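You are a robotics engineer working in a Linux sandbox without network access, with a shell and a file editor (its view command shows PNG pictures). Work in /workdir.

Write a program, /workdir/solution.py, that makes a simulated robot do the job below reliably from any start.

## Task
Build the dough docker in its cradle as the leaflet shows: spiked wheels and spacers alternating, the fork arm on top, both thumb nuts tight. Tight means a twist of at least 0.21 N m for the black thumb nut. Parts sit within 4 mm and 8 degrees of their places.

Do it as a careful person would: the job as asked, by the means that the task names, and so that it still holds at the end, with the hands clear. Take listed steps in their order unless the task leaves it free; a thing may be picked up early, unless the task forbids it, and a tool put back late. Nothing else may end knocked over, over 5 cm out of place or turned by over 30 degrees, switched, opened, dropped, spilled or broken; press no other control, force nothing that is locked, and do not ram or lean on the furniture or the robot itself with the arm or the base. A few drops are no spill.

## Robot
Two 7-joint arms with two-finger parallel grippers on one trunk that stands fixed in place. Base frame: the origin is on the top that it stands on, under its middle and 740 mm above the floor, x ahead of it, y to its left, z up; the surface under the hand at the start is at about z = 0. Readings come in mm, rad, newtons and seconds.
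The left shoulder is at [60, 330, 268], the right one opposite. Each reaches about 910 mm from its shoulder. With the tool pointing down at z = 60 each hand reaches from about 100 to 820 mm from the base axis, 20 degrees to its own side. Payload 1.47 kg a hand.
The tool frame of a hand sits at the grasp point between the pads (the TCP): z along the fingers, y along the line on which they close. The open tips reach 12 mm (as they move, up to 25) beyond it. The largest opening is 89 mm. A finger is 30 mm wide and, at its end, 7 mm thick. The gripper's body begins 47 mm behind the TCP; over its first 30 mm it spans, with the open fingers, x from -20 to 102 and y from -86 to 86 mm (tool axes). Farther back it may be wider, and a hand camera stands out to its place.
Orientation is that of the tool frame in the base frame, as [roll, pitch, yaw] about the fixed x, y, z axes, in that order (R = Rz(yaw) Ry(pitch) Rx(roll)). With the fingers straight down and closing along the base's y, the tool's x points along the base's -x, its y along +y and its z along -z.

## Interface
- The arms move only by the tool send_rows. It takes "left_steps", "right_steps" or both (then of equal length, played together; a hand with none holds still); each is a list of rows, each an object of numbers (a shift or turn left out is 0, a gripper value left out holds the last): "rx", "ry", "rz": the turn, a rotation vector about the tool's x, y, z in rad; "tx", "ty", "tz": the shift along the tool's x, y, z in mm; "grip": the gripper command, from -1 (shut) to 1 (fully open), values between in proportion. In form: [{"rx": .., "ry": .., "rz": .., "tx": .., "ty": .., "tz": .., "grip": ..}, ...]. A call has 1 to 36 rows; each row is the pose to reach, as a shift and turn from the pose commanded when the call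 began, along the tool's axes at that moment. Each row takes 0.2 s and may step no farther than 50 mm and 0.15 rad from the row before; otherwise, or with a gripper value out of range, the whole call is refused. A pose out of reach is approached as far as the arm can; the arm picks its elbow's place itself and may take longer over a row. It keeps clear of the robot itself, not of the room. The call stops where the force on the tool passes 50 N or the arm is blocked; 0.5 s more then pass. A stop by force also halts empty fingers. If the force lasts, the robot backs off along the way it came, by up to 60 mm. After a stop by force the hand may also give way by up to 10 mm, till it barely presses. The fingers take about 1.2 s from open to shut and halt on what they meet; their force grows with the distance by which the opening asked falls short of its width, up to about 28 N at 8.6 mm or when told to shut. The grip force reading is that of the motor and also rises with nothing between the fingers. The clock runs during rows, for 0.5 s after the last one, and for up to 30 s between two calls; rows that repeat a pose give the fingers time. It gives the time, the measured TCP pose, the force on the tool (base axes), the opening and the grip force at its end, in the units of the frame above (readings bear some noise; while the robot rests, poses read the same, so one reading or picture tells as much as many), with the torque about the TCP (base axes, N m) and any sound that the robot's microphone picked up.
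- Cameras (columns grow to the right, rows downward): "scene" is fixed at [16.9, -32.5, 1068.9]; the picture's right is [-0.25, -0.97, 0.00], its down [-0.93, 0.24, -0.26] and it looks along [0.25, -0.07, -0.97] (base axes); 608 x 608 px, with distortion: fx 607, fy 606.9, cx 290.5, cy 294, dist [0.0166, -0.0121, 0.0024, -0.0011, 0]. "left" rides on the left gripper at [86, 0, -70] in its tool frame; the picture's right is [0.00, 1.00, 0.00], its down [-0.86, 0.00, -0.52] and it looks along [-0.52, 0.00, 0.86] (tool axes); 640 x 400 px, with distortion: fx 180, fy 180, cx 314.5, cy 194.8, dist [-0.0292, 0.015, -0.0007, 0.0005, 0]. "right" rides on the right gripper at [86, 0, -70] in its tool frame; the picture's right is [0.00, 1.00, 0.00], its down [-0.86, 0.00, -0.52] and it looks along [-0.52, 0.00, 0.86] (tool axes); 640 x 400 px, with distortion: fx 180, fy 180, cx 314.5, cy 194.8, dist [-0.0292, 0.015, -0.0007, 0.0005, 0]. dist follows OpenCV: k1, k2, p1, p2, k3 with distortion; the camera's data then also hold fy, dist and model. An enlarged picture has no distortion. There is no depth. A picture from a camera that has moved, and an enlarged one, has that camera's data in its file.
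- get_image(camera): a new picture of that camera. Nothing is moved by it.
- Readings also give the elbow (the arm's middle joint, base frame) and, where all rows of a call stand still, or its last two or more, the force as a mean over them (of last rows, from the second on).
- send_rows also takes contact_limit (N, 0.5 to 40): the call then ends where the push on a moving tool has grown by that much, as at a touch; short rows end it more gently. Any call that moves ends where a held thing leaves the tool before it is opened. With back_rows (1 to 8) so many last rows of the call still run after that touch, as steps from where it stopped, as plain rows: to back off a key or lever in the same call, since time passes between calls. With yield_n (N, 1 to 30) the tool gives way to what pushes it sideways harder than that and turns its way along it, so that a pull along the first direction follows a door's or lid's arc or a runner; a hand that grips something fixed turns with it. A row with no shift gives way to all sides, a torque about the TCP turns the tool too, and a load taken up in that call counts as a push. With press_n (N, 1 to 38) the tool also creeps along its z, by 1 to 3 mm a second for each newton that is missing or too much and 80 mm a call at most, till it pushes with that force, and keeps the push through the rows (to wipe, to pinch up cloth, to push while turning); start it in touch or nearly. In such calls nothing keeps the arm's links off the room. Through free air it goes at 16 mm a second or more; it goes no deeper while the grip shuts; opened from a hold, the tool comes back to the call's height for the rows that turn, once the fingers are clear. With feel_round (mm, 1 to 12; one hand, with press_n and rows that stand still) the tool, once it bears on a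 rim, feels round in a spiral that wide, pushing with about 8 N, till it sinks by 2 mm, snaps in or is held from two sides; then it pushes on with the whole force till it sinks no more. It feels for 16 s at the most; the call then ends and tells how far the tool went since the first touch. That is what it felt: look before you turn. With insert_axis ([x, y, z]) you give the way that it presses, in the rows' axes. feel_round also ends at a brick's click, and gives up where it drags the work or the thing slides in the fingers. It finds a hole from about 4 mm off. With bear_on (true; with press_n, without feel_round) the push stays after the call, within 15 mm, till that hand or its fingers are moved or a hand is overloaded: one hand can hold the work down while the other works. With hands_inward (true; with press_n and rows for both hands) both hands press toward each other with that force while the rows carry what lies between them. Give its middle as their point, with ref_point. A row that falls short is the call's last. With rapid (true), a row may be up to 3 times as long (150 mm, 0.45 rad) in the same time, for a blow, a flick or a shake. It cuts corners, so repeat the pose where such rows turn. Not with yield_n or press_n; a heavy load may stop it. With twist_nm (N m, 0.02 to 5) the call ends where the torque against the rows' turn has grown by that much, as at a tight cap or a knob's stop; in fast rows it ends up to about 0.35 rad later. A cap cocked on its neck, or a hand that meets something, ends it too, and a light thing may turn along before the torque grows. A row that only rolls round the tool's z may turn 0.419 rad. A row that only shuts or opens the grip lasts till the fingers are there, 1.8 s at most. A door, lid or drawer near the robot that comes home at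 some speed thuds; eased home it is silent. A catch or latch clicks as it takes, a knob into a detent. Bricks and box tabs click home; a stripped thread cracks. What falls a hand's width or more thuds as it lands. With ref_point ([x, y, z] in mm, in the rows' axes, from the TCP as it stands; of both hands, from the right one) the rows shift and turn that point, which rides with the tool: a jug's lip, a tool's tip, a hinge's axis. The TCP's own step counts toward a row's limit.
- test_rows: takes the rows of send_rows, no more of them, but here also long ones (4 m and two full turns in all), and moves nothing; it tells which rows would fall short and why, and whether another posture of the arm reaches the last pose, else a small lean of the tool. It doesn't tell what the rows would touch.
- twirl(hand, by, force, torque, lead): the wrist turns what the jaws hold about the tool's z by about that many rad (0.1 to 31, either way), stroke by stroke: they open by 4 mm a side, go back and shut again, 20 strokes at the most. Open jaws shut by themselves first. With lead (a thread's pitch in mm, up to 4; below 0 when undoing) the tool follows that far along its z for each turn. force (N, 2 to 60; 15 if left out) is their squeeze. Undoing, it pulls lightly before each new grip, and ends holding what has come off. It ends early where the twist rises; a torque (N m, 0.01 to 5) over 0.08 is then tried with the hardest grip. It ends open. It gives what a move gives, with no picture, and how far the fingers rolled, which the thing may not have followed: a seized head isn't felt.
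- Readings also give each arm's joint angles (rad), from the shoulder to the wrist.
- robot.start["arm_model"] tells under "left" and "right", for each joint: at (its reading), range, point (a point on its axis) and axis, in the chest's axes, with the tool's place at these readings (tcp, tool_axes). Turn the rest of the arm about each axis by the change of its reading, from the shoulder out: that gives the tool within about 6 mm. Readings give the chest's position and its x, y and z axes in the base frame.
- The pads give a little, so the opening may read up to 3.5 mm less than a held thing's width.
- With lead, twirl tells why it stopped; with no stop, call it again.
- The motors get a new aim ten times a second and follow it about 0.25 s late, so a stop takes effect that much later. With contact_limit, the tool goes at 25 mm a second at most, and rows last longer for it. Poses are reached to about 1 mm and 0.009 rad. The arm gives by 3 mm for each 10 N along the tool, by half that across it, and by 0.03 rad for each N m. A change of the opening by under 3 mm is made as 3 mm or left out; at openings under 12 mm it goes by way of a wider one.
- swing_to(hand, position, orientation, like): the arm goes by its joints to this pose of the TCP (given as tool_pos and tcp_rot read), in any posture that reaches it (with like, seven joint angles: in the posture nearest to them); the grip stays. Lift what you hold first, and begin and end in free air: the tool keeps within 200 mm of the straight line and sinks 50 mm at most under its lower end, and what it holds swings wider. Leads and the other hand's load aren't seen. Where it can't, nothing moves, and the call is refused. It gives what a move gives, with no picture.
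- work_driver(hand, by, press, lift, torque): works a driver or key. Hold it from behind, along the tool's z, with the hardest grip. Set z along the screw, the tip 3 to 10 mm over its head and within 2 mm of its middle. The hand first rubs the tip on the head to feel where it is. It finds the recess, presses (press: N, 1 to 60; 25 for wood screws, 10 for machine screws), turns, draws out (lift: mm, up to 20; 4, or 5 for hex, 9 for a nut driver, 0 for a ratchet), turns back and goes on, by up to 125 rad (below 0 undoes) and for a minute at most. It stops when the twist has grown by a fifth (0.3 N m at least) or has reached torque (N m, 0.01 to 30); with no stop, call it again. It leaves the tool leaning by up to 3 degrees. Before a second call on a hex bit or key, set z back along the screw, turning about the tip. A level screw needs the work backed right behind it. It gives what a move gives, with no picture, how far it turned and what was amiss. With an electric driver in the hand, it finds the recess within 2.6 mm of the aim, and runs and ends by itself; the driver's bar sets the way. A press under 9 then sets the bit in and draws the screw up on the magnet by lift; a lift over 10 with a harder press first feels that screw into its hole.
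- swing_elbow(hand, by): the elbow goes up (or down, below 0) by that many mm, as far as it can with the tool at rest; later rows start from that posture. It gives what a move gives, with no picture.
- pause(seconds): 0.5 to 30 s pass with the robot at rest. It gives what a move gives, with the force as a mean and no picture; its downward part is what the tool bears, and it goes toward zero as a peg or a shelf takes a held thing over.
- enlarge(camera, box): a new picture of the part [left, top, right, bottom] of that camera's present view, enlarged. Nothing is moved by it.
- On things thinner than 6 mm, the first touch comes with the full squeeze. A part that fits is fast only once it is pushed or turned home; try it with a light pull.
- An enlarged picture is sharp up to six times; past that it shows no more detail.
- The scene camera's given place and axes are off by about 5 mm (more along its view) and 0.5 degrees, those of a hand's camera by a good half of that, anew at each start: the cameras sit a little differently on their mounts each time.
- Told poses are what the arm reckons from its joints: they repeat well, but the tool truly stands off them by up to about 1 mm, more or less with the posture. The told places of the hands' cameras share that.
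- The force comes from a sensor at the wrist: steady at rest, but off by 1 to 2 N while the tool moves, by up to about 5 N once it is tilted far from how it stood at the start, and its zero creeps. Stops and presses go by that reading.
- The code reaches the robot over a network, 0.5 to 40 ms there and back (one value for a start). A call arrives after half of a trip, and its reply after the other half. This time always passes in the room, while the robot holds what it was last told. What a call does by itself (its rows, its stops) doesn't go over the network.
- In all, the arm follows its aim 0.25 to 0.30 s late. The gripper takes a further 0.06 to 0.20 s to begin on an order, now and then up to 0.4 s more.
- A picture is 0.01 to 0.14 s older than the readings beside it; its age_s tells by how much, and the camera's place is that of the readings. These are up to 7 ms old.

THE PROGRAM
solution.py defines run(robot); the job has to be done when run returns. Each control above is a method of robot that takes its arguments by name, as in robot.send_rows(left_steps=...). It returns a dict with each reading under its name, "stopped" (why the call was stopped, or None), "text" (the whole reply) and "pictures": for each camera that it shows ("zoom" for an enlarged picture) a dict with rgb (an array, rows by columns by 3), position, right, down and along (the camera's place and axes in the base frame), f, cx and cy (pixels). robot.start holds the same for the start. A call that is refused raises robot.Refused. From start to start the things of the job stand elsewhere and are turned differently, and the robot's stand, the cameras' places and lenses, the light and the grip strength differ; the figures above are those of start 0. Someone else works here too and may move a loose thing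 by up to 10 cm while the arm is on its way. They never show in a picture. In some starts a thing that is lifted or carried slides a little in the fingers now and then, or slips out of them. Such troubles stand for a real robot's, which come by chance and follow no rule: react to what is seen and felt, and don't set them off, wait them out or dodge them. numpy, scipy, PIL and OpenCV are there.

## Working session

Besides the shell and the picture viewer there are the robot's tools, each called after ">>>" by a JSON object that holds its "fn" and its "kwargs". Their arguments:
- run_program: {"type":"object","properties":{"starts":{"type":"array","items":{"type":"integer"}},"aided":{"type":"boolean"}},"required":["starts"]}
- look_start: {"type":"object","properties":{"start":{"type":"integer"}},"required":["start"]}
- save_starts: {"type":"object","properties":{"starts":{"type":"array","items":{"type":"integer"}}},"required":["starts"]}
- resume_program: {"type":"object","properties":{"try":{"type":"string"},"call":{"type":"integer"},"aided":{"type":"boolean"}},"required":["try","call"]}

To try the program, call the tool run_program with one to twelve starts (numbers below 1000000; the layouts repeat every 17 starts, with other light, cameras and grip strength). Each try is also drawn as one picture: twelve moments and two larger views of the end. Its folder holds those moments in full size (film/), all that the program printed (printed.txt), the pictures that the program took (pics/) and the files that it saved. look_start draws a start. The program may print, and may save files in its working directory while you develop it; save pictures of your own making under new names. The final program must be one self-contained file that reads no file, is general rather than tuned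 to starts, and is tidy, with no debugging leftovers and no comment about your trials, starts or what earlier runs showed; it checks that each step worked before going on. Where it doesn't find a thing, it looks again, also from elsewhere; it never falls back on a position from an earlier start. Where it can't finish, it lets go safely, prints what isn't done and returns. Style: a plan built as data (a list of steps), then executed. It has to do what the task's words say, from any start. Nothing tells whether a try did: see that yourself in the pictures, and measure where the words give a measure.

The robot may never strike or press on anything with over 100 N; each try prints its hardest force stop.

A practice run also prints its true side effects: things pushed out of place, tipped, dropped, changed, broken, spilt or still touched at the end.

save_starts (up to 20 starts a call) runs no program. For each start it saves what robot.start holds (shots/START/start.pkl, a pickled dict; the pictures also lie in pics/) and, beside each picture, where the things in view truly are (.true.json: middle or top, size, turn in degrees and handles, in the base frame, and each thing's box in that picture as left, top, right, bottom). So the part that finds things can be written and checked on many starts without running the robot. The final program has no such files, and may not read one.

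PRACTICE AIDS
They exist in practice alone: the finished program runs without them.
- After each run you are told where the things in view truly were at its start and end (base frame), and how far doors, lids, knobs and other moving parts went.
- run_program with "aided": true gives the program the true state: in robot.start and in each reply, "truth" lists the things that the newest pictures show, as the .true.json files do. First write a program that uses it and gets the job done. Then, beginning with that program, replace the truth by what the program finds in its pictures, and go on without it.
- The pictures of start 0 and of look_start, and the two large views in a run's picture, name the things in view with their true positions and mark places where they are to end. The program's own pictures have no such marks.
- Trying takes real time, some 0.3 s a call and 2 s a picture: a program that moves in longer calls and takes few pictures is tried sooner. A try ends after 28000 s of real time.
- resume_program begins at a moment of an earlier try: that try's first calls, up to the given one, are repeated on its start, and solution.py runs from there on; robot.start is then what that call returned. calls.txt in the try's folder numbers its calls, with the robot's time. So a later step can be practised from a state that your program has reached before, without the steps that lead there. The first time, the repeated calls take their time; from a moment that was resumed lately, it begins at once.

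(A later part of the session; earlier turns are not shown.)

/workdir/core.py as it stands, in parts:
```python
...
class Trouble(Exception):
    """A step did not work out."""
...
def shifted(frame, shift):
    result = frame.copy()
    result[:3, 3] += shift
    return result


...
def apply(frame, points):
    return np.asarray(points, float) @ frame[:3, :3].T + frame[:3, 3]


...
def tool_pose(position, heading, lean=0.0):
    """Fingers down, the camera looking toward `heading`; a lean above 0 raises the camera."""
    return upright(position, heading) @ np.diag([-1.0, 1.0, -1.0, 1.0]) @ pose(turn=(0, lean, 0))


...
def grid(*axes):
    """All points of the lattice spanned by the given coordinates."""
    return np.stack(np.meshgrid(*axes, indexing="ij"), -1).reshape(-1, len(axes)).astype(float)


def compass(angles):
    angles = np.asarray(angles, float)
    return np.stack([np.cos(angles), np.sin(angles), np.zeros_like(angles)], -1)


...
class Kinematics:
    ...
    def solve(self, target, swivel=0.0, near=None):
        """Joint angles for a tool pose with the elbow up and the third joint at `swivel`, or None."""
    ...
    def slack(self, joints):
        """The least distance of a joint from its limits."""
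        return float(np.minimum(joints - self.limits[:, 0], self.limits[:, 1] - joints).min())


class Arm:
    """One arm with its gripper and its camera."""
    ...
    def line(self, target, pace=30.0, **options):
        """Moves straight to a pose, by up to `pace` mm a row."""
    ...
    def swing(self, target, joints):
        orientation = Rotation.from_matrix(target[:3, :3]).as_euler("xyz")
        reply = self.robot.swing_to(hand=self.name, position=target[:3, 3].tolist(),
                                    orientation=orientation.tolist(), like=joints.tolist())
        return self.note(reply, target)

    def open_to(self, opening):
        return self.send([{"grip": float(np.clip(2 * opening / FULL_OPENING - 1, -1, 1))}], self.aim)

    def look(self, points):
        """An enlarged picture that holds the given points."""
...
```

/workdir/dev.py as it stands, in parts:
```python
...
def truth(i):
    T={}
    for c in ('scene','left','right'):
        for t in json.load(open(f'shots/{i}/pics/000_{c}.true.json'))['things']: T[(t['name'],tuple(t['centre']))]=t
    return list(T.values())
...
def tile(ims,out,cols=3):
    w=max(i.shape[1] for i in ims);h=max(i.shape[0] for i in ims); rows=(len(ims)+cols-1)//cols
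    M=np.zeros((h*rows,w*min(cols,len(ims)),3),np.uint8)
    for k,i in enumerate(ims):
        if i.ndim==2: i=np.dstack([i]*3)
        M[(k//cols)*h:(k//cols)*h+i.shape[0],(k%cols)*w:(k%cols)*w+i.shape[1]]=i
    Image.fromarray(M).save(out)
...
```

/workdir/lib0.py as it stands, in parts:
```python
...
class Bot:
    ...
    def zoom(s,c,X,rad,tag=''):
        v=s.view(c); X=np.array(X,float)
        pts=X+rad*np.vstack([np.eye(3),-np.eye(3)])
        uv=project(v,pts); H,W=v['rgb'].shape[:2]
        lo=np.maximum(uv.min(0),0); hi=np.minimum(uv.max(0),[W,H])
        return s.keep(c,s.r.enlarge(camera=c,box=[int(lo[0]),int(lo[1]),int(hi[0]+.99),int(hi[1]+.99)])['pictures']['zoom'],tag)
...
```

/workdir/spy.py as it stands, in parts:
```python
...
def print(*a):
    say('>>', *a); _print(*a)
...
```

```bash
cd /workdir && ls -la && cat build.py spy.py && wc -l src/*.py
```

```text
total 104
drwxr-xr-x  8 agent agent  4096 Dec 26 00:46 .
drwxr-xr-x 22 root  root   4096 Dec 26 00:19 ..
-rw-r--r--  1 agent agent   424 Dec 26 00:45 build.py
-rw-r--r--  1 agent agent  9797 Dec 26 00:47 core.py
-rw-r--r--  1 agent agent  1791 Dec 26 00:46 d2.py
-rw-r--r--  1 agent agent  2156 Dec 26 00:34 dev.py
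-rw-r--r--  1 agent agent  1019 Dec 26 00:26 e1.py
-rw-r--r--  1 agent agent  1122 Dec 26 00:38 e2.py
-rw-r--r--  1 agent agent  1080 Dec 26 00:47 e3.py
-rw-r--r--  1 agent agent  5340 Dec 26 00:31 lib0.py
-rw-r--r--  1 agent agent   552 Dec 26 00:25 mont.py
drwxr-xr-x  2 agent agent  4096 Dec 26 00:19 pics
drwxr-xr-x 19 agent agent  4096 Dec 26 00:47 runs
drwxr-xr-x 19 agent agent  4096 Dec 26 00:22 shots
-rw-r--r--  1 agent agent 13090 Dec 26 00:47 solution.py
-rw-r--r--  1 agent agent  2265 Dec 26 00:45 spy.py
drwxr-xr-x  2 agent agent  4096 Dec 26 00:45 src
drwxr-xr-x  3 agent agent  4096 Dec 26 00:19 start0
drwxr-xr-x  2 agent agent  4096 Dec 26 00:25 v
import sys,glob,re
src=''.join(open(f).read() for f in sorted(glob.glob('src/*.py')))
open('core.py','w').write(src+'\ndef say(*a):\n    if VERBOSE: print(*a)\nVERBOSE=True\n')
args=sys.argv[1:]
if args==['final']:
    src=''.join(l for l in src.splitlines(True) if not re.match(r'\s*say\(',l))
else:
    src+=''.join('\n'+open(a).read() for a in args)+open('spy.py').read()
open('solution.py','w').write(src.rstrip()+'\n')

# ======== development recorder
import pickle as _pickle, time as _time, traceback as _tb, os as _os
np.set_printoptions(precision=2, suppress=True, linewidth=200)
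_LOG = []
_OUT = []
def say(*a):
    _OUT.append(' '.join(str(x) for x in a))
class Spy:
    def __init__(s, robot):
        s._r = robot; s.start = robot.start; s.Refused = robot.Refused; s.n = 0; s.state = dict(robot.start)
    def __getattr__(s, name):
        def call(**kw):
            try: r = getattr(s._r, name)(**kw)
            except s.Refused as e:
                say('REFUSED', name, e); raise
            s.n += 1
            s.state.update(r)
            rec = {k: v for k, v in r.items() if k != 'pictures'}
            rec['pictures'] = {c: {k: v for k, v in p.items() if k != 'rgb'} for c, p in r.get('pictures', {}).items()}
            for c, p in r.get('pictures', {}).items(): rec['pictures'][c]['png'] = cv2.imencode('.png', p['rgb'])[1]
            _LOG.append(dict(n=s.n, call=name, args=kw, reply=rec, state={k: v for k, v in s.state.items() if k not in ('pictures', 'text', 'truth', 'arm_model')}))
            h = kw.get('hand') or ('left' if 'left_steps' in kw else 'right')
            if 't' in r:
                opts = {k: v for k, v in kw.items() if not k.endswith('steps') and k not in ('hand', 'like', 'position', 'orientation')}
                extra = [l for l in r['text'].split('\n') if not l.startswith(('t:', 'left_', 'right_', 'chest', 'left joints allow', 'right joints allow'))]
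                say('#%d %.0fs %s %s' % (s.n, r['t'], name[:5], h[0]), opts or '', r[h + '_tool_pos'], 'F', r[h + '_wrist_force'], 'M', r[h + '_moment'], 'w', r[h + '_grip_width'], r[h + '_grasp_force'], *extra)
            else: say('#%d %s' % (s.n, name), kw.get('camera', ''), r['text'][:200] if name == 'test_rows' else '')
            return r
        return call
_real_run = run
_print = print
def print(*a):
    say('>>', *a); _print(*a)
def run(robot):
    spy = Spy(robot)
    try: _real_run(spy)
    except Exception:
        say(_tb.format_exc()); _print(_tb.format_exc()[-700:])
    finally:
        start = dict(robot.start)
        _pickle.dump(dict(start=start, calls=_LOG), open('log.pkl', 'wb'))
        open('trace.txt', 'w').write('\n'.join(_OUT) + '\n')
  89 src/a_base.py
  41 src/b_view.py
 132 src/e_arm.py
 262 total
```

```bash
cd /workdir && cat src/a_base.py src/b_view.py src/e_arm.py && cat d2.py dev.py
```

```text
"""Builds the dough docker in its cradle: frame, wheels and spacers, fork arm, thumb nuts.

Lengths are in mm, angles in rad, poses are 4 x 4 matrices in the base frame.
"""
import itertools
import math
from dataclasses import dataclass, field

import cv2
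import numpy as np
from scipy import ndimage
from scipy.optimize import least_squares
from scipy.signal import fftconvolve
from scipy.spatial.transform import Rotation

# ---------------------------------------------------------------- geometry

UP = np.array([0.0, 0.0, 1.0])


class Trouble(Exception):
    """A step did not work out."""


def wrap(angle, period=2 * math.pi):
    return (angle + period / 2) % period - period / 2


def unit(vector):
    return vector / np.linalg.norm(vector, axis=-1, keepdims=True)


def pose(position=(0, 0, 0), turn=(0, 0, 0)):
    """A pose from a position and a rotation vector."""
    result = np.eye(4)
    result[:3, :3] = cv2.Rodrigues(np.array(turn, float))[0]
    result[:3, 3] = position
    return result


def upright(position, yaw=0.0):
    return pose(position, (0, 0, yaw))


def shifted(frame, shift):
    result = frame.copy()
    result[:3, 3] += shift
    return result


def turn_of(frame):
    return Rotation.from_matrix(frame[:3, :3]).as_rotvec()


def yaw_of(frame):
    return math.atan2(frame[1, 0], frame[0, 0])


def tilt_of(frame):
    return math.acos(np.clip(frame[2, 2], -1, 1))


def apply(frame, points):
    return np.asarray(points, float) @ frame[:3, :3].T + frame[:3, 3]


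def inverse(frame):
    return np.linalg.inv(frame)


def tool_pose(position, heading, lean=0.0):
    """Fingers down, the camera looking toward `heading`; a lean above 0 raises the camera."""
    return upright(position, heading) @ np.diag([-1.0, 1.0, -1.0, 1.0]) @ pose(turn=(0, lean, 0))


def heading_of(tool):
    return math.atan2(-tool[0, 1], tool[1, 1])


def grid(*axes):
    """All points of the lattice spanned by the given coordinates."""
    return np.stack(np.meshgrid(*axes, indexing="ij"), -1).reshape(-1, len(axes)).astype(float)


def compass(angles):
    angles = np.asarray(angles, float)
    return np.stack([np.cos(angles), np.sin(angles), np.zeros_like(angles)], -1)


# ---------------------------------------------------------------- pictures

def camera_frame(picture):
    """The told pose of a picture's camera: x to the right, y down, z along its view."""
    result = np.eye(4)
    axes = np.column_stack([picture["right"], picture["down"], picture["along"]])
    result[:3, :3] = Rotation.from_matrix(axes).as_matrix()
    result[:3, 3] = picture["position"]
    return result


class View:
    """A picture with its camera; `mend` is the camera's true pose in its told frame."""

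    def __init__(self, picture, mend=np.eye(4), tool=None, opening=None):
        self.rgb = np.asarray(picture["rgb"], np.float32)
        self.told = camera_frame(picture)
        self.frame = self.told @ mend
        self.focal = np.array([picture["f"], picture.get("fy", picture["f"])])
        self.middle = np.array([picture["cx"], picture["cy"]])
        self.distortion = picture.get("dist")
        self.size = np.array(self.rgb.shape[1::-1])
        self.tool, self.opening = tool, opening

    @property
    def eye(self):
        return self.frame[:3, 3]

    def project(self, points):
        local = (np.asarray(points, float) - self.eye) @ self.frame[:3, :3]
        flat = local[..., :2] / np.maximum(local[..., 2:], 1e-3)
        if self.distortion is not None:
            square = np.minimum((flat ** 2).sum(-1, keepdims=True), 5.0)
            flat = flat * (1 + self.distortion[0] * square + self.distortion[1] * square ** 2)
        return self.middle + self.focal * flat

    def grain(self, point):
        """The size of a pixel at a point."""
        return float((point - self.eye) @ self.frame[:3, 2]) / self.focal[0]


# ---------------------------------------------------------------- the arms

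FULL_OPENING = 88.8
CAMERA_OFFSET = np.array([86.0, 0.0, -70.0])


def tip_reach(opening):
    """How far the finger tips stand beyond the TCP; they swing on links 55 mm long."""
    return math.sqrt(55.0 ** 2 - (opening / 2 - 8.9) ** 2) - 30.0


class Kinematics:
    """One arm's chain of joints, from the robot's own arm model."""

    def __init__(self, model, chest):
        self.rest = np.array(model["at"])
        self.limits = np.array(model["range"])
        self.points = np.array(model["point"]) + chest
        self.axes = unit(np.array(model["axis"]))
        self.tool = pose(np.array(model["tcp"]) + chest, turn_of(np.array(model["tool_axes"]).T))
        self.shoulder = self.points[0]

    def forward(self, joints):
        """The tool's pose, and a point on each joint's axis with that axis."""
        chain, points, axes = np.eye(4), [], []
        for point, axis, angle in zip(self.points, self.axes, joints - self.rest):
            points.append(apply(chain, point))
            axes.append(chain[:3, :3] @ axis)
            link = pose(turn=axis * angle)
            link[:3, 3] = point - link[:3, :3] @ point
            chain = chain @ link
        return chain @ self.tool, np.array(points), np.array(axes)

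    def solve(self, target, swivel=0.0, near=None):
        """Joint angles for a tool pose with the elbow up and the third joint at `swivel`, or None."""
        if near is None:
            reach = target[:3, 3] - 200 * target[:3, 2] - self.shoulder
            bearing = math.atan2(reach[1], reach[0]) - swivel * np.sign(self.axes[0, 2])
            joints = np.array([bearing * np.sign(self.axes[0, 2]), 0.0, swivel, 2.0, 0.0, 1.2, 0.0])
            tool, _, axes = self.forward(joints)
            joints[6] = yaw_of(inverse(tool) @ target) * np.sign(axes[6] @ tool[:3, 2])
        else:
            joints = np.array(near, float)
        free = [0, 1, 3, 4, 5, 6]
        for _ in range(25):
            tool, points, axes = self.forward(joints)
            spin = cv2.Rodrigues(target[:3, :3] @ tool[:3, :3].T)[0].ravel()
            error = np.r_[(target[:3, 3] - tool[:3, 3]) / 300, spin]
            if np.abs(error).max() < 5e-4:
                if near is None:
                    joints[6] = wrap(joints[6])
                return joints
            jacobian = np.vstack([np.cross(axes, tool[:3, 3] - points).T / 300, axes.T])[:, free]
            step = np.linalg.solve(jacobian.T @ jacobian + 1e-4 * np.eye(6), jacobian.T @ error)
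            joints[free] += step * min(1.0, 0.5 / np.abs(step).max())
        return None

    def slack(self, joints):
        """The least distance of a joint from its limits."""
        return float(np.minimum(joints - self.limits[:, 0], self.limits[:, 1] - joints).min())


class Arm:
    """One arm with its gripper and its camera."""

    def __init__(self, robot, readings, name):
        self.robot, self.readings, self.name = robot, readings, name
        self.kinematics = Kinematics(robot.start["arm_model"][name], np.array(robot.start["chest position"]))
        self.lens = robot.start["pictures"][name]
        self.mount = inverse(self.tool) @ camera_frame(self.lens)
        self.mend = np.eye(4)
        self.aim = self.tool

    def read(self, what):
        return np.array(self.readings[f"{self.name}_{what}"], float)

    @property
    def tool(self):
        return pose(self.read("tool_pos"), Rotation.from_euler("xyz", self.read("tcp_rot")).as_rotvec())

    @property
    def joints(self):
        return self.read("joint angles")

    @property
    def opening(self):
        return float(self.read("grip_width"))

    def note(self, reply, aim=None):
        """Takes in a reply's readings and keeps track of the commanded pose."""
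        self.readings.update(reply)
        self.aim = self.tool
        if aim is not None and not reply["stopped"]:
            gap = inverse(aim) @ self.aim
            if np.linalg.norm(gap[:3, 3]) < 4 and np.linalg.norm(turn_of(gap)) < 0.03:
                self.aim = aim
        return reply

    def send(self, rows, aim=None, **options):
        return self.note(self.robot.send_rows(**{f"{self.name}_steps": rows}, **options), aim)

    def line(self, target, pace=30.0, **options):
        """Moves straight to a pose, by up to `pace` mm a row."""
        change = inverse(self.aim) @ target
        twist = np.r_[change[:3, 3], turn_of(change)]
        count = max(np.linalg.norm(twist[:3]) / pace, np.linalg.norm(twist[3:]) / 0.1)
        count = int(np.clip(math.ceil(count), 1, 36))
        names = ("tx", "ty", "tz", "rx", "ry", "rz")
        rows = [dict(zip(names, map(float, twist * (row + 1) / count))) for row in range(count)]
        return self.send(rows, target, **options)

    def swing(self, target, joints):
        orientation = Rotation.from_matrix(target[:3, :3]).as_euler("xyz")
        reply = self.robot.swing_to(hand=self.name, position=target[:3, 3].tolist(),
                                    orientation=orientation.tolist(), like=joints.tolist())
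        return self.note(reply, target)

    def open_to(self, opening):
        return self.send([{"grip": float(np.clip(2 * opening / FULL_OPENING - 1, -1, 1))}], self.aim)

    def look(self, points):
        """An enlarged picture that holds the given points."""
        wide = View(self.lens)
        wide.frame = self.tool @ self.mount @ self.mend
        pixels = wide.project(points)
        low = np.clip(np.floor(pixels.min(0)), 0, wide.size - 16)
        high = np.clip(np.ceil(pixels.max(0)), low + 16, wide.size)
        reply = self.robot.enlarge(camera=self.name, box=[int(edge) for edge in (*low, *high)])
        picture = reply["pictures"]["zoom"]
        return View(picture, self.mend, camera_frame(picture) @ inverse(self.mount), self.opening)


import pickle,glob,json,re,math,numpy as np,cv2
from PIL import Image
from dev import tile, truth, start
import core
from core import *
np.set_printoptions(precision=2,suppress=True,linewidth=200)
def load(run,st=None):
    f=sorted(glob.glob(f'runs/{run:03d}_start{"*" if st is None else st}/log.pkl'))[0]
    D=pickle.load(open(f,'rb')); D['pics']={}
    for c in D['calls']:
        for k,p in c['reply']['pictures'].items():
            p['rgb']=cv2.imdecode(p['png'],1); p['cam']=c['args']['camera']; p['state']=c['state']; D['pics'][c['n']]=p
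    return D
def view(D,n,mend=np.eye(4)):
    p=D['pics'][n]; c=p['cam']
    if c=='scene': return View(p)
    s=D['start']; T=pose(s[c+'_tool_pos'],Rotation.from_euler('xyz',s[c+'_tcp_rot']).as_rotvec())
    mount=inverse(T)@camera_frame(s['pictures'][c])
    return View(p,mend,camera_frame(p)@inverse(mount),p['state'][c+'_grip_width'])
def ortho(v,c,z,hx,hy,res,yaw=0,grid=None):
    xs=np.arange(-hx,hx,res); ys=np.arange(hy,-hy,-res); U,V=np.meshgrid(xs,ys)
    X=np.stack([c[0]+U*np.cos(yaw)-V*np.sin(yaw),c[1]+U*np.sin(yaw)+V*np.cos(yaw),0*U+z],-1)
    uv=v.project(X).astype(np.float32)
    im=np.clip(cv2.remap(v.rgb,uv[...,0],uv[...,1],cv2.INTER_CUBIC),0,255).astype(np.uint8)
    if grid:
        for g in np.arange(-2000,2000,grid):
            u=int(round((g+hx)/res)); w=int(round((hy-g)/res))
            if 0<=u<im.shape[1]: im[::4,u]=(255,0,0); cv2.putText(im,'%g'%g,(u+2,12),0,.4,(255,255,0))
            if 0<=w<im.shape[0]: im[w,::4]=(255,0,0); cv2.putText(im,'%g'%g,(2,w-2),0,.4,(255,255,0))
    return im
def F(i): return np.array([t for t in truth(i%17) if t['name']=='docker frame'][0]['centre'])
def label(im,s):
    im=np.ascontiguousarray(im); cv2.putText(im,str(s),(4,im.shape[0]-6),0,.5,(0,255,0),1); return im
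import pickle,json,glob,numpy as np,cv2
from PIL import Image
from lib0 import project
def start(i): return pickle.load(open(f'shots/{i}/start.pkl','rb'))
def truth(i):
    T={}
    for c in ('scene','left','right'):
        for t in json.load(open(f'shots/{i}/pics/000_{c}.true.json'))['things']: T[(t['name'],tuple(t['centre']))]=t
    return list(T.values())
def log(run):
    return pickle.load(open(glob.glob(f'runs/{run:03d}_*/log.pkl')[0],'rb'))
def ortho(p,c,z,hx,hy,res,yaw=0,grid=None):
    """x (local) to the right, y up"""
    xs=np.arange(-hx,hx,res); ys=np.arange(hy,-hy,-res); U,V=np.meshgrid(xs,ys)
    X=np.stack([c[0]+U*np.cos(yaw)-V*np.sin(yaw),c[1]+U*np.sin(yaw)+V*np.cos(yaw),0*U+z],-1)
    uv=project(p,X).astype(np.float32); uv[((X-p['position'])@p['along'])<=0]=-9
    im=cv2.remap(p['rgb'],uv[...,0],uv[...,1],cv2.INTER_CUBIC)
    if grid:
        for g in np.arange(-2000,2000,grid):
            u=int(round((g+hx)/res)); v=int(round((hy-g)/res))
            if 0<=u<im.shape[1]: im[::4,u]=(255,0,0); cv2.putText(im,'%g'%g,(u+2,12),0,.4,(255,255,0))
            if 0<=v<im.shape[0]: im[v,::4]=(255,0,0); cv2.putText(im,'%g'%g,(2,v-2),0,.4,(255,255,0))
    return im
def tile(ims,out,cols=3):
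    w=max(i.shape[1] for i in ims);h=max(i.shape[0] for i in ims); rows=(len(ims)+cols-1)//cols
    M=np.zeros((h*rows,w*min(cols,len(ims)),3),np.uint8)
    for k,i in enumerate(ims):
        if i.ndim==2: i=np.dstack([i]*3)
        M[(k//cols)*h:(k//cols)*h+i.shape[0],(k%cols)*w:(k%cols)*w+i.shape[1]]=i
    Image.fromarray(M).save(out)
def ray(p,u,v):
    K=np.array([[p['f'],0,p['cx']],[0,p.get('fy',p['f']),p['cy']],[0,0,1]])
    x,y=cv2.undistortPoints(np.array([[[u,v]]],float),K,np.array(p.get('dist',np.zeros(5)),float)).ravel()
    d=x*p['right']+y*p['down']+p['along']; return p['position'],d/np.linalg.norm(d)
def tri(*obs):
    A=np.zeros((3,3));b=np.zeros(3)
    for p,u,v in obs:
        o,d=ray(p,u,v); M=np.eye(3)-np.outer(d,d); A+=M;b+=M@o
    X=np.linalg.solve(A,b); return X.round(1),[np.round(project(p,X)-(u,v),1).tolist() for p,u,v in obs]
def onz(p,u,v,z):
    o,d=ray(p,u,v); return (o+d*(z-o[2])/d[2]).round(1)
```

View /workdir/start0/pics/000_scene.png

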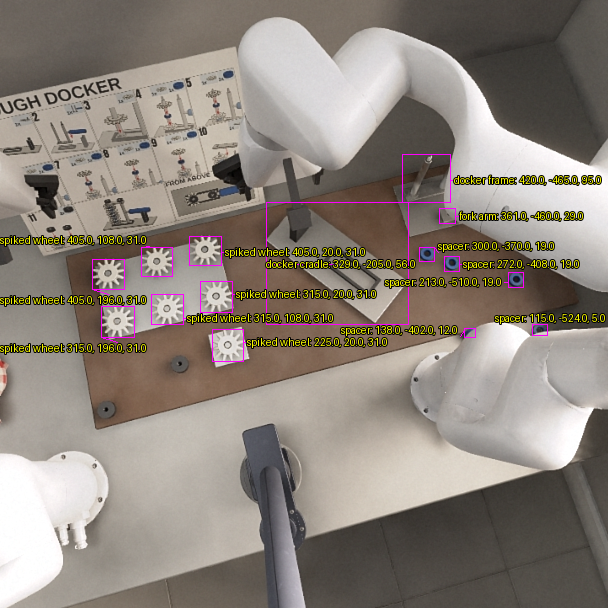

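```bash
cd /workdir && ls v runs && cat e2.py e3.py && python3 -c "
from dev import *
for t in truth(0): print(t)
"; nproc; free -g
```

```text
runs:
002_start1
003_start2
004_start2
005_start2
006_start2
007_start2
008_start2
009_start2
010_start0
010_start1
010_start10
010_start11
010_start15
010_start16
010_start6
010_start7
011_start2

v:
a.png
all0.png
all1.png
all2.png
b.png
def run(robot):
    b=Bot(robot); h='right'
    P=np.array([400,-150,200.]); R=down(-1.2)
    swing(b,h,P,R)
    C=[P.copy(),R.copy()]; rec=[]
    def go(tag,*poses):
        rs=[]
        for p,r in poses:
            rs.append(dict(zip(('tx','ty','tz','rx','ry','rz'),map(float,np.r_[C[1].T@(p-C[0]),Rot.from_matrix(C[1].T@r).as_rotvec()]))))
        b.upd(robot.send_rows(right_steps=rs)); C[:]=poses[-1]
        p,Rr=b.pose(h); rec.append((tag,C[0]-P,p-P,Rot.from_matrix(C[1]@R.T).as_rotvec(),Rot.from_matrix(Rr@R.T).as_rotvec()))
    g=np.random.default_rng(0)
    rv=lambda w: Rot.from_rotvec(w).as_matrix()
    for ax in range(3):
        for i in range(1,13): go('axis%d'%ax,(P+np.eye(3)[ax]*0.25*i,R))
        go('home',(P,R))
    for ax in (0,2):
        for i in range(1,11): go('rot%d'%ax,(P,rv(np.eye(3)[ax]*0.002*i)@R))
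        go('home',(P,R))
    for d in (3,10):
        for i in range(10):
            T=P+g.uniform(-1,1,3); Rt=rv(g.uniform(-.008,.008,3))@R
            go('diag%d'%d,(T+d,rv(np.ones(3)*0.01*d/1.5)@Rt),(T+d,rv(np.ones(3)*0.01*d/1.5)@Rt),(T,Rt))
    pickle.dump(rec,open('log.pkl','wb'))
def run(robot):
    rd=dict(robot.start); L,R=Arm(robot,rd,'left'),Arm(robot,rd,'right')
    def go(a,T,sw=0.):
        q=a.kinematics.solve(T,sw)
        if q is None or a.kinematics.slack(q)<0.02: say('no ik',q); return False
        try: a.swing(T,q)
        except robot.Refused: return False
        say('   q',q,'got',a.joints,'elbow',a.read('elbow')); return True
    go(L,tool_pose((200,480,300),math.pi))
    az=math.radians(90)
    for hd,leans in ((az+math.pi/2,(0,)),(az+math.pi,(0,-15,-30))):
      for lean in leans:
        for r in (200,170,140,120,105):
            P=np.array([60,330,25.])+r*compass(az)
            T=tool_pose(P,hd,math.radians(lean))
            H=shifted(T,np.array([0,0,100.])+compass(az)*(220-r))
            say('=== hd',round(hd-az,2),'lean',lean,'r',r, 'q',L.kinematics.solve(T))
            if go(L,H):
                if r==200: L.open_to(40)
                rep=L.line(T); say('   got',L.joints,'err',L.tool[:3,3]-P,'elbow',L.read('elbow'))
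                if r in (140,105): robot.get_image(camera='scene')
                L.line(H)
{'name': 'docker cradle', 'centre': [329.0, -205.0, 56.0], 'size': [250.0, 100.0, 83.0], 'yaw': 37.0, 'tilt': 0, 'foot_top_z': [14.0, 97.0], 'box': [186, 15, 324, 177]}
{'name': 'docker frame', 'centre': [420.0, -465.0, 95.0], 'size': [200.0, 27.0, 155.0], 'yaw': -90.0, 'tilt': 0, 'foot_top_z': [18.0, 173.0], 'box': [38, 154, 195, 201]}
{'name': 'spiked wheel', 'centre': [405.0, 20.0, 31.0], 'size': [56.0, 56.0, 10.0], 'yaw': -90.0, 'tilt': 0, 'foot_top_z': [26.0, 36.0], 'box': [366, 139, 394, 168]}
{'name': 'spacer', 'centre': [300.0, -370.0, 19.0], 'size': [25.0, 25.0, 9.0], 'yaw': -90.0, 'tilt': 0, 'foot_top_z': [14.0, 23.0], 'box': [158, 87, 176, 103]}
{'name': 'spiked wheel', 'centre': [405.0, 108.0, 31.0], 'size': [56.0, 56.0, 10.0], 'yaw': -90.0, 'tilt': 0, 'foot_top_z': [26.0, 36.0], 'box': [409, 140, 438, 168]}
{'name': 'spacer', 'centre': [272.0, -408.0, 19.0], 'size': [25.0, 25.0, 9.0], 'yaw': 89.0, 'tilt': 0, 'foot_top_z': [14.0, 23.0], 'box': [125, 66, 147, 85]}
{'name': 'spiked wheel', 'centre': [405.0, 196.0, 31.0], 'size': [56.0, 56.0, 10.0], 'yaw': -90.0, 'tilt': 0, 'foot_top_z': [26.0, 36.0], 'box': [452, 140, 482, 167]}
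{'name': 'spacer', 'centre': [287.0, -549.0, 19.0], 'size': [25.0, 25.0, 9.0], 'yaw': 31.0, 'tilt': 0, 'foot_top_z': [14.0, 23.0], 'box': [34, 72, 65, 93]}
{'name': 'spiked wheel', 'centre': [315.0, 20.0, 31.0], 'size': [56.0, 56.0, 10.0], 'yaw': -90.0, 'tilt': 0, 'foot_top_z': [26.0, 36.0], 'box': [373, 85, 406, 121]}
{'name': 'spacer', 'centre': [213.0, -510.0, 19.0], 'size': [25.0, 25.0, 9.0], 'yaw': -136.0, 'tilt': 0, 'foot_top_z': [14.0, 23.0], 'box': [7, 0, 50, 32]}
{'name': 'spiked wheel', 'centre': [315.0, 108.0, 31.0], 'size': [56.0, 56.0, 10.0], 'yaw': -90.0, 'tilt': 0, 'foot_top_z': [26.0, 36.0], 'box': [423, 86, 457, 122]}
{'name': 'spacer', 'centre': [138.0, -402.0, 12.0], 'size': [25.0, 25.0, 9.0], 'yaw': 156.0, 'tilt': 52, 'foot_top_z': [-3.0, 27.0]}
{'name': 'spiked wheel', 'centre': [315.0, 196.0, 31.0], 'size': [56.0, 56.0, 10.0], 'yaw': -90.0, 'tilt': 0, 'foot_top_z': [26.0, 36.0], 'box': [471, 85, 509, 122]}
{'name': 'spacer', 'centre': [115.0, -524.0, 5.0], 'size': [25.0, 25.0, 9.0], 'yaw': -163.0, 'tilt': 180, 'foot_top_z': [0.0, 9.0]}
{'name': 'spiked wheel', 'centre': [225.0, 20.0, 31.0], 'size': [56.0, 56.0, 10.0], 'yaw': -90.0, 'tilt': 0, 'foot_top_z': [26.0, 36.0], 'box': [383, 10, 422, 61]}
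{'name': 'fork arm', 'centre': [361.0, -460.0, 29.0], 'size': [90.0, 26.0, 6.0], 'yaw': -90.0, 'tilt': 0, 'foot_top_z': [26.0, 32.0], 'box': [98, 124, 157, 140]}
2
               total        used        free      shared  buff/cache   available
Mem:               3           0           3           0           0           3
Swap:              0           0           0
```

```bash
cd /workdir && ls runs/004_start2/pics runs/003_start2/pics runs/002_start1/pics | head -80; python3 -c "
from dev import *
for i in range(17):
    T=truth(i)
    c=[t for t in T if 'cradle' in t['name']][0]; f=[t for t in T if 'frame' in t['name']][0]
    print(i,'F',f['centre'][:2],'C',c['centre'][:2],c['yaw'],[tuple(int(x) for x in t['centre']) for t in T if t['name']=='spacer'])
"
```

```text
runs/002_start1/pics:
000_left.json
000_left.png
000_right.json
000_right.png
000_scene.json
000_scene.png

runs/003_start2/pics:
000_left.json
000_left.png
000_right.json
000_right.png
000_scene.json
000_scene.png
001_zoom.json
001_zoom.png
002_zoom.json
002_zoom.png
003_zoom.json
003_zoom.png
004_zoom.json
004_zoom.png
005_zoom.json
005_zoom.png
006_zoom.json
006_zoom.png
007_zoom.json
007_zoom.png
008_zoom.json
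008_zoom.png
009_zoom.json
009_zoom.png
010_zoom.json
010_zoom.png
011_zoom.json
011_zoom.png
012_zoom.json
012_zoom.png
013_zoom.json
013_zoom.png
014_zoom.json
014_zoom.png
015_left.json
015_left.png

runs/004_start2/pics:
000_left.json
000_left.png
000_right.json
000_right.png
000_scene.json
000_scene.png
004_zoom.json
004_zoom.png
005_right.json
005_right.png
009_zoom.json
009_zoom.png
013_zoom.json
013_zoom.png
015_zoom.json
015_zoom.png
016_zoom.json
016_zoom.png
017_zoom.json
017_zoom.png
020_zoom.json
020_zoom.png
022_zoom.json
022_zoom.png
024_zoom.json
024_zoom.png
027_zoom.json
027_zoom.png
030_zoom.json
030_zoom.png
032_zoom.json
032_zoom.png
033_right.json
0 F [420.0, -465.0] C [329.0, -205.0] 37.0 [(300, -370, 19), (272, -408, 19), (287, -549, 19), (213, -510, 19), (138, -402, 12), (115, -524, 5)]
1 F [470.0, -465.0] C [482.0, -241.0] 176.0 [(324, -375, 19), (350, -432, 19), (380, -589, 19), (258, -556, 19), (180, -331, 5), (201, -474, 19)]
2 F [470.0, -365.0] C [338.0, -102.0] -113.0 [(488, -24, 19), (347, -434, 19), (325, -323, 19), (222, -339, 19), (247, -456, 19), (276, -290, 19)]
3 F [470.0, -515.0] C [342.0, -207.0] 45.0 [(504, -341, 19), (350, -482, 19), (352, -621, 19), (221, -454, 19), (221, -596, 19), (275, -435, 19)]
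4 F [420.0, -465.0] C [340.0, -153.0] -54.0 [(284, -371, 19), (303, -574, 19), (300, -494, 19), (196, -406, 19), (156, -528, 19), (229, -547, 19)]
5 F [420.0, -465.0] C [327.0, -173.0] 101.0 [(460, -301, 19), (300, -432, 19), (297, -534, 19), (230, -505, 19), (147, -434, 19), (234, -573, 19)]
6 F [420.0, -565.0] C [352.0, -287.0] 77.0 [(464, -414, 19), (291, -642, 19), (279, -536, 19), (164, -495, 19), (192, -424, 19), (257, -490, 19)]
7 F [470.0, -465.0] C [419.0, -220.0] 19.0 [(350, -370, 19), (350, -432, 19), (339, -546, 19), (239, -537, 19), (290, -470, 19), (217, -478, 19)]
8 F [420.0, -465.0] C [305.0, -185.0] -90.0 [(411, -139, 19), (300, -432, 19), (300, -494, 19), (180, -544, 19), (157, -402, 19), (250, -587, 19)]
9 F [420.0, -365.0] C [286.0, -9.0] 2.0 [(423, -138, 19), (275, -348, 19), (293, -402, 19), (156, -285, 19), (195, -336, 19), (257, -473, 19)]
10 F [470.0, -415.0] C [351.0, -125.0] 133.0 [(350, -320, 19), (355, -411, 19), (353, -495, 19), (257, -384, 19), (182, -339, 12), (274, -477, 19)]
11 F [420.0, -365.0] C [330.0, -84.0] 9.0 [(415, -206, 19), (303, -410, 19), (288, -487, 19), (170, -274, 19), (188, -387, 19), (230, -464, 19)]
12 F [420.0, -465.0] C [324.0, -185.0] 177.0 [(388, -314, 19), (289, -426, 19), (309, -541, 19), (193, -481, 19), (173, -379, 19), (214, -427, 19)]
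13 F [420.0, -465.0] C [296.0, -193.0] 140.0 [(300, -370, 19), (289, -568, 19), (308, -428, 19), (171, -552, 19), (150, -478, 19), (193, -420, 19)]
14 F [420.0, -365.0] C [357.0, -89.0] 116.0 [(300, -270, 19), (289, -438, 19), (300, -394, 19), (245, -451, 19), (186, -319, 19), (174, -261, 19)]
15 F [470.0, -415.0] C [424.0, -171.0] 23.0 [(330, -40, 19), (350, -382, 19), (345, -485, 19), (230, -432, 19), (269, -500, 19), (288, -444, 19)]
16 F [470.0, -565.0] C [385.0, -260.0] -4.0 [(431, -374, 19), (331, -528, 19), (349, -619, 19), (247, -598, 19), (230, -452, 19), (288, -413, 19)]
```

```bash
cd /workdir && python3 -c "
from dev import *
import glob
fs=sorted(glob.glob('runs/004_start2/pics/*zoom.png'))
print(len(fs))
ims=[]
for f in fs[:20]:
    im=np.array(Image.open(f).convert('RGB')); im=cv2.resize(im,(400,250),interpolation=cv2.INTER_AREA); cv2.putText(im,f[-12:-9],(3,15),0,.5,(0,255,0)); ims.append(im)
tile(ims,'v/a.png',4)
print(sorted(glob.glob('runs/003_start2/pics/*zoom.png'))[-1])
"
```

```text
13
runs/003_start2/pics/014_zoom.png
```

View /workdir/v/a.png

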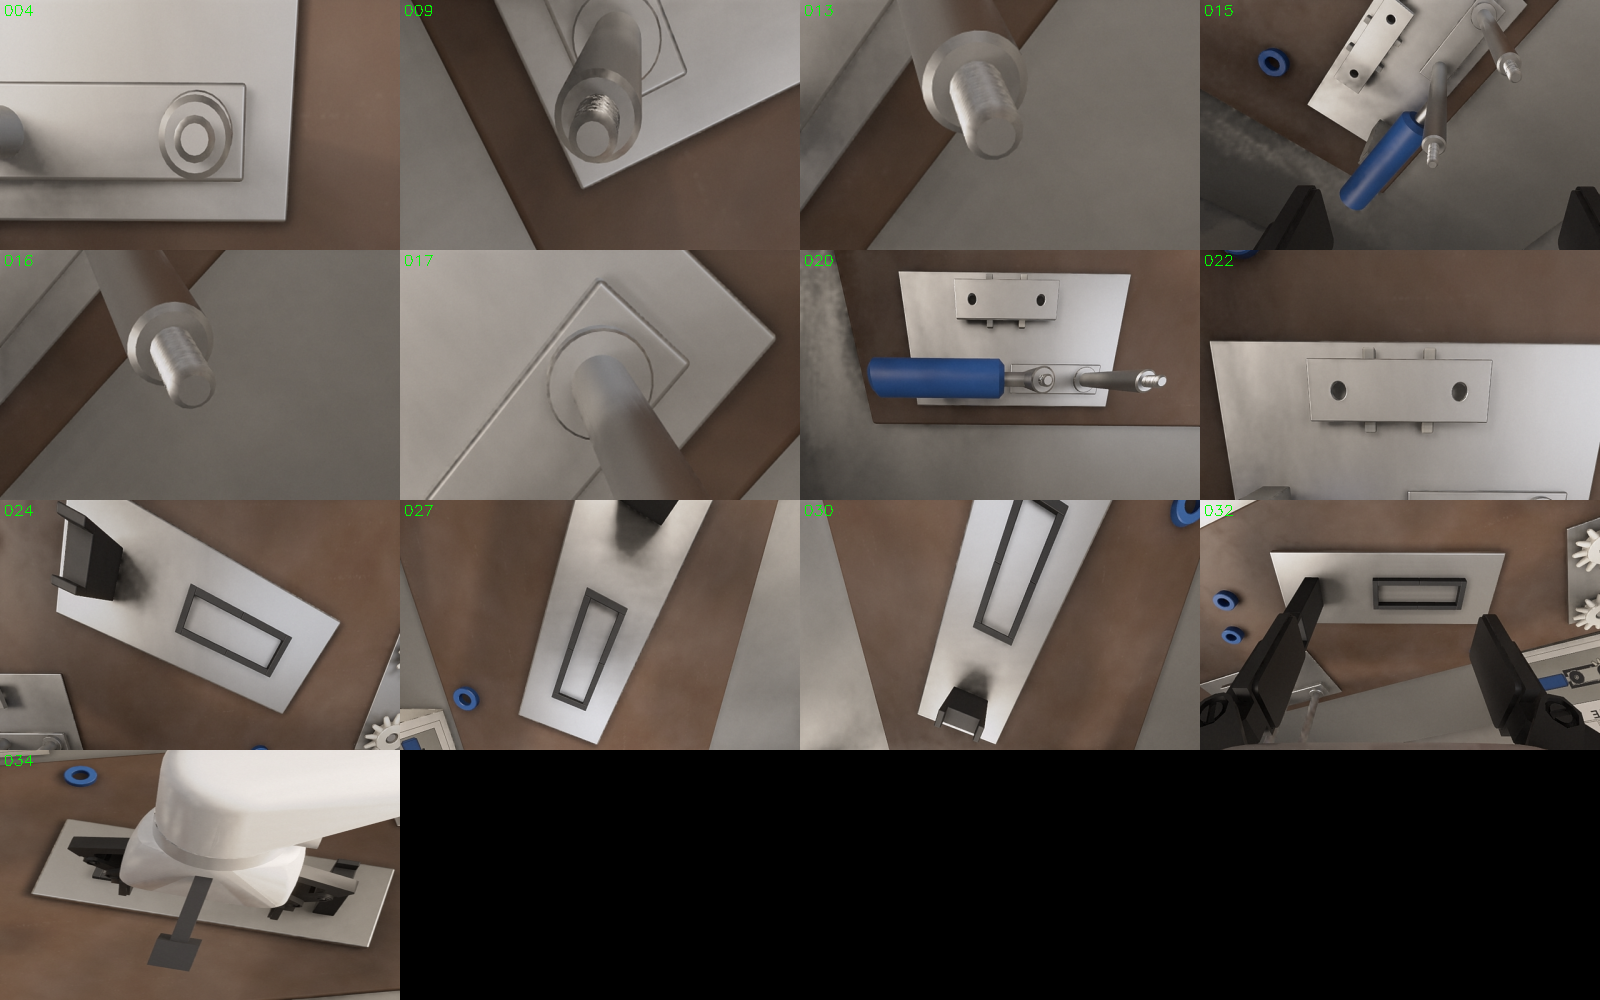

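```bash
cd /workdir && cat > m0.py <<'EOF'
class M:
    def __init__(s,robot):
        s.robot=robot; rd=dict(robot.start); s.L,s.R=Arm(robot,rd,'left'),Arm(robot,rd,'right')
    def go(s,a,T):
        for sw in (0,.3,-.3,.6,-.6):
            q=a.kinematics.solve(T,sw)
            if q is not None and a.kinematics.slack(q)>0.1: a.swing(T,q); return
        raise Trouble('no ik')
    def up(s,a,dz): return a.line(shifted(a.aim,(0,0,dz)))
    def box(s,a,c,h): return a.look(np.array(c)+grid([-h,h],[-h,h],[0]))
    def held(s,a,h=35,z=15): return a.look(apply(a.tool,grid([-h,h],[-h,h],[z])))
    def over(s,a,p,hd,d,h):
        s.go(a,tool_pose(np.array(p)+(0,0,d)+86*compass(hd),hd)); s.box(a,p,h)
D=math.radians
EOF
cat > m1.py <<'EOF'
def run(robot):
    m=M(robot); L,R=m.L,m.R
    m.go(L,tool_pose((300,400,300),D(-90)))
    m.go(R,tool_pose((470,-340,260),D(-90)))
    R.open_to(45)
    R.line(tool_pose((470,-340,137),D(-90)),contact_limit=10)
    robot.pause(seconds=.5); robot.get_image(camera='right')
    R.open_to(0); robot.get_image(camera='right')
    m.up(R,10); robot.pause(seconds=.5)
    m.up(R,110); robot.pause(seconds=.5); robot.get_image(camera='right')
    R.look(apply(R.tool,grid([-10,80],[-20,20],[113])))
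    P=np.array([338,-102,0.])-5*compass(D(-113))
    m.go(R,tool_pose(P+(0,0,250),D(-113))); robot.get_image(camera='right')
    R.line(tool_pose(P+(0,0,158),D(-113)))
    R.look(apply(R.tool,grid([-10,80],[-20,20],[113])))
    R.line(tool_pose(P+(0,0,130),D(-113)),contact_limit=5)
    R.look(apply(R.tool,grid([-10,80],[-20,20],[113])))
    R.open_to(45); m.up(R,120); robot.get_image(camera='right')
    A=np.array([338,-102,175.])-65*compass(D(-113))
    for hd in (-113,-203,-45):
        m.over(R,A,D(hd),50,25)
        R.look(np.array([A-(0,0,160)+grid([-30,30],[-30,30],[0]),P+(0,0,175)+grid([-20,20],[-20,20],[0])]).reshape(-1,3))
    m.go(R,tool_pose((300,-420,300),D(-90)))
    W=np.array([470-195,-365+485,31.])
    m.over(L,W,D(-90),100,40)
    L.open_to(75)
    m.go(L,tool_pose(W+(0,0,80),D(-90)))
    L.line(tool_pose(W+(0,0,17),D(-90)),contact_limit=10); m.held(L,45)
    L.open_to(0); m.held(L,45)
    m.up(L,200); m.held(L,45)
EOF
python3 build.py m0.py m1.py
```

```text
(no output)
```

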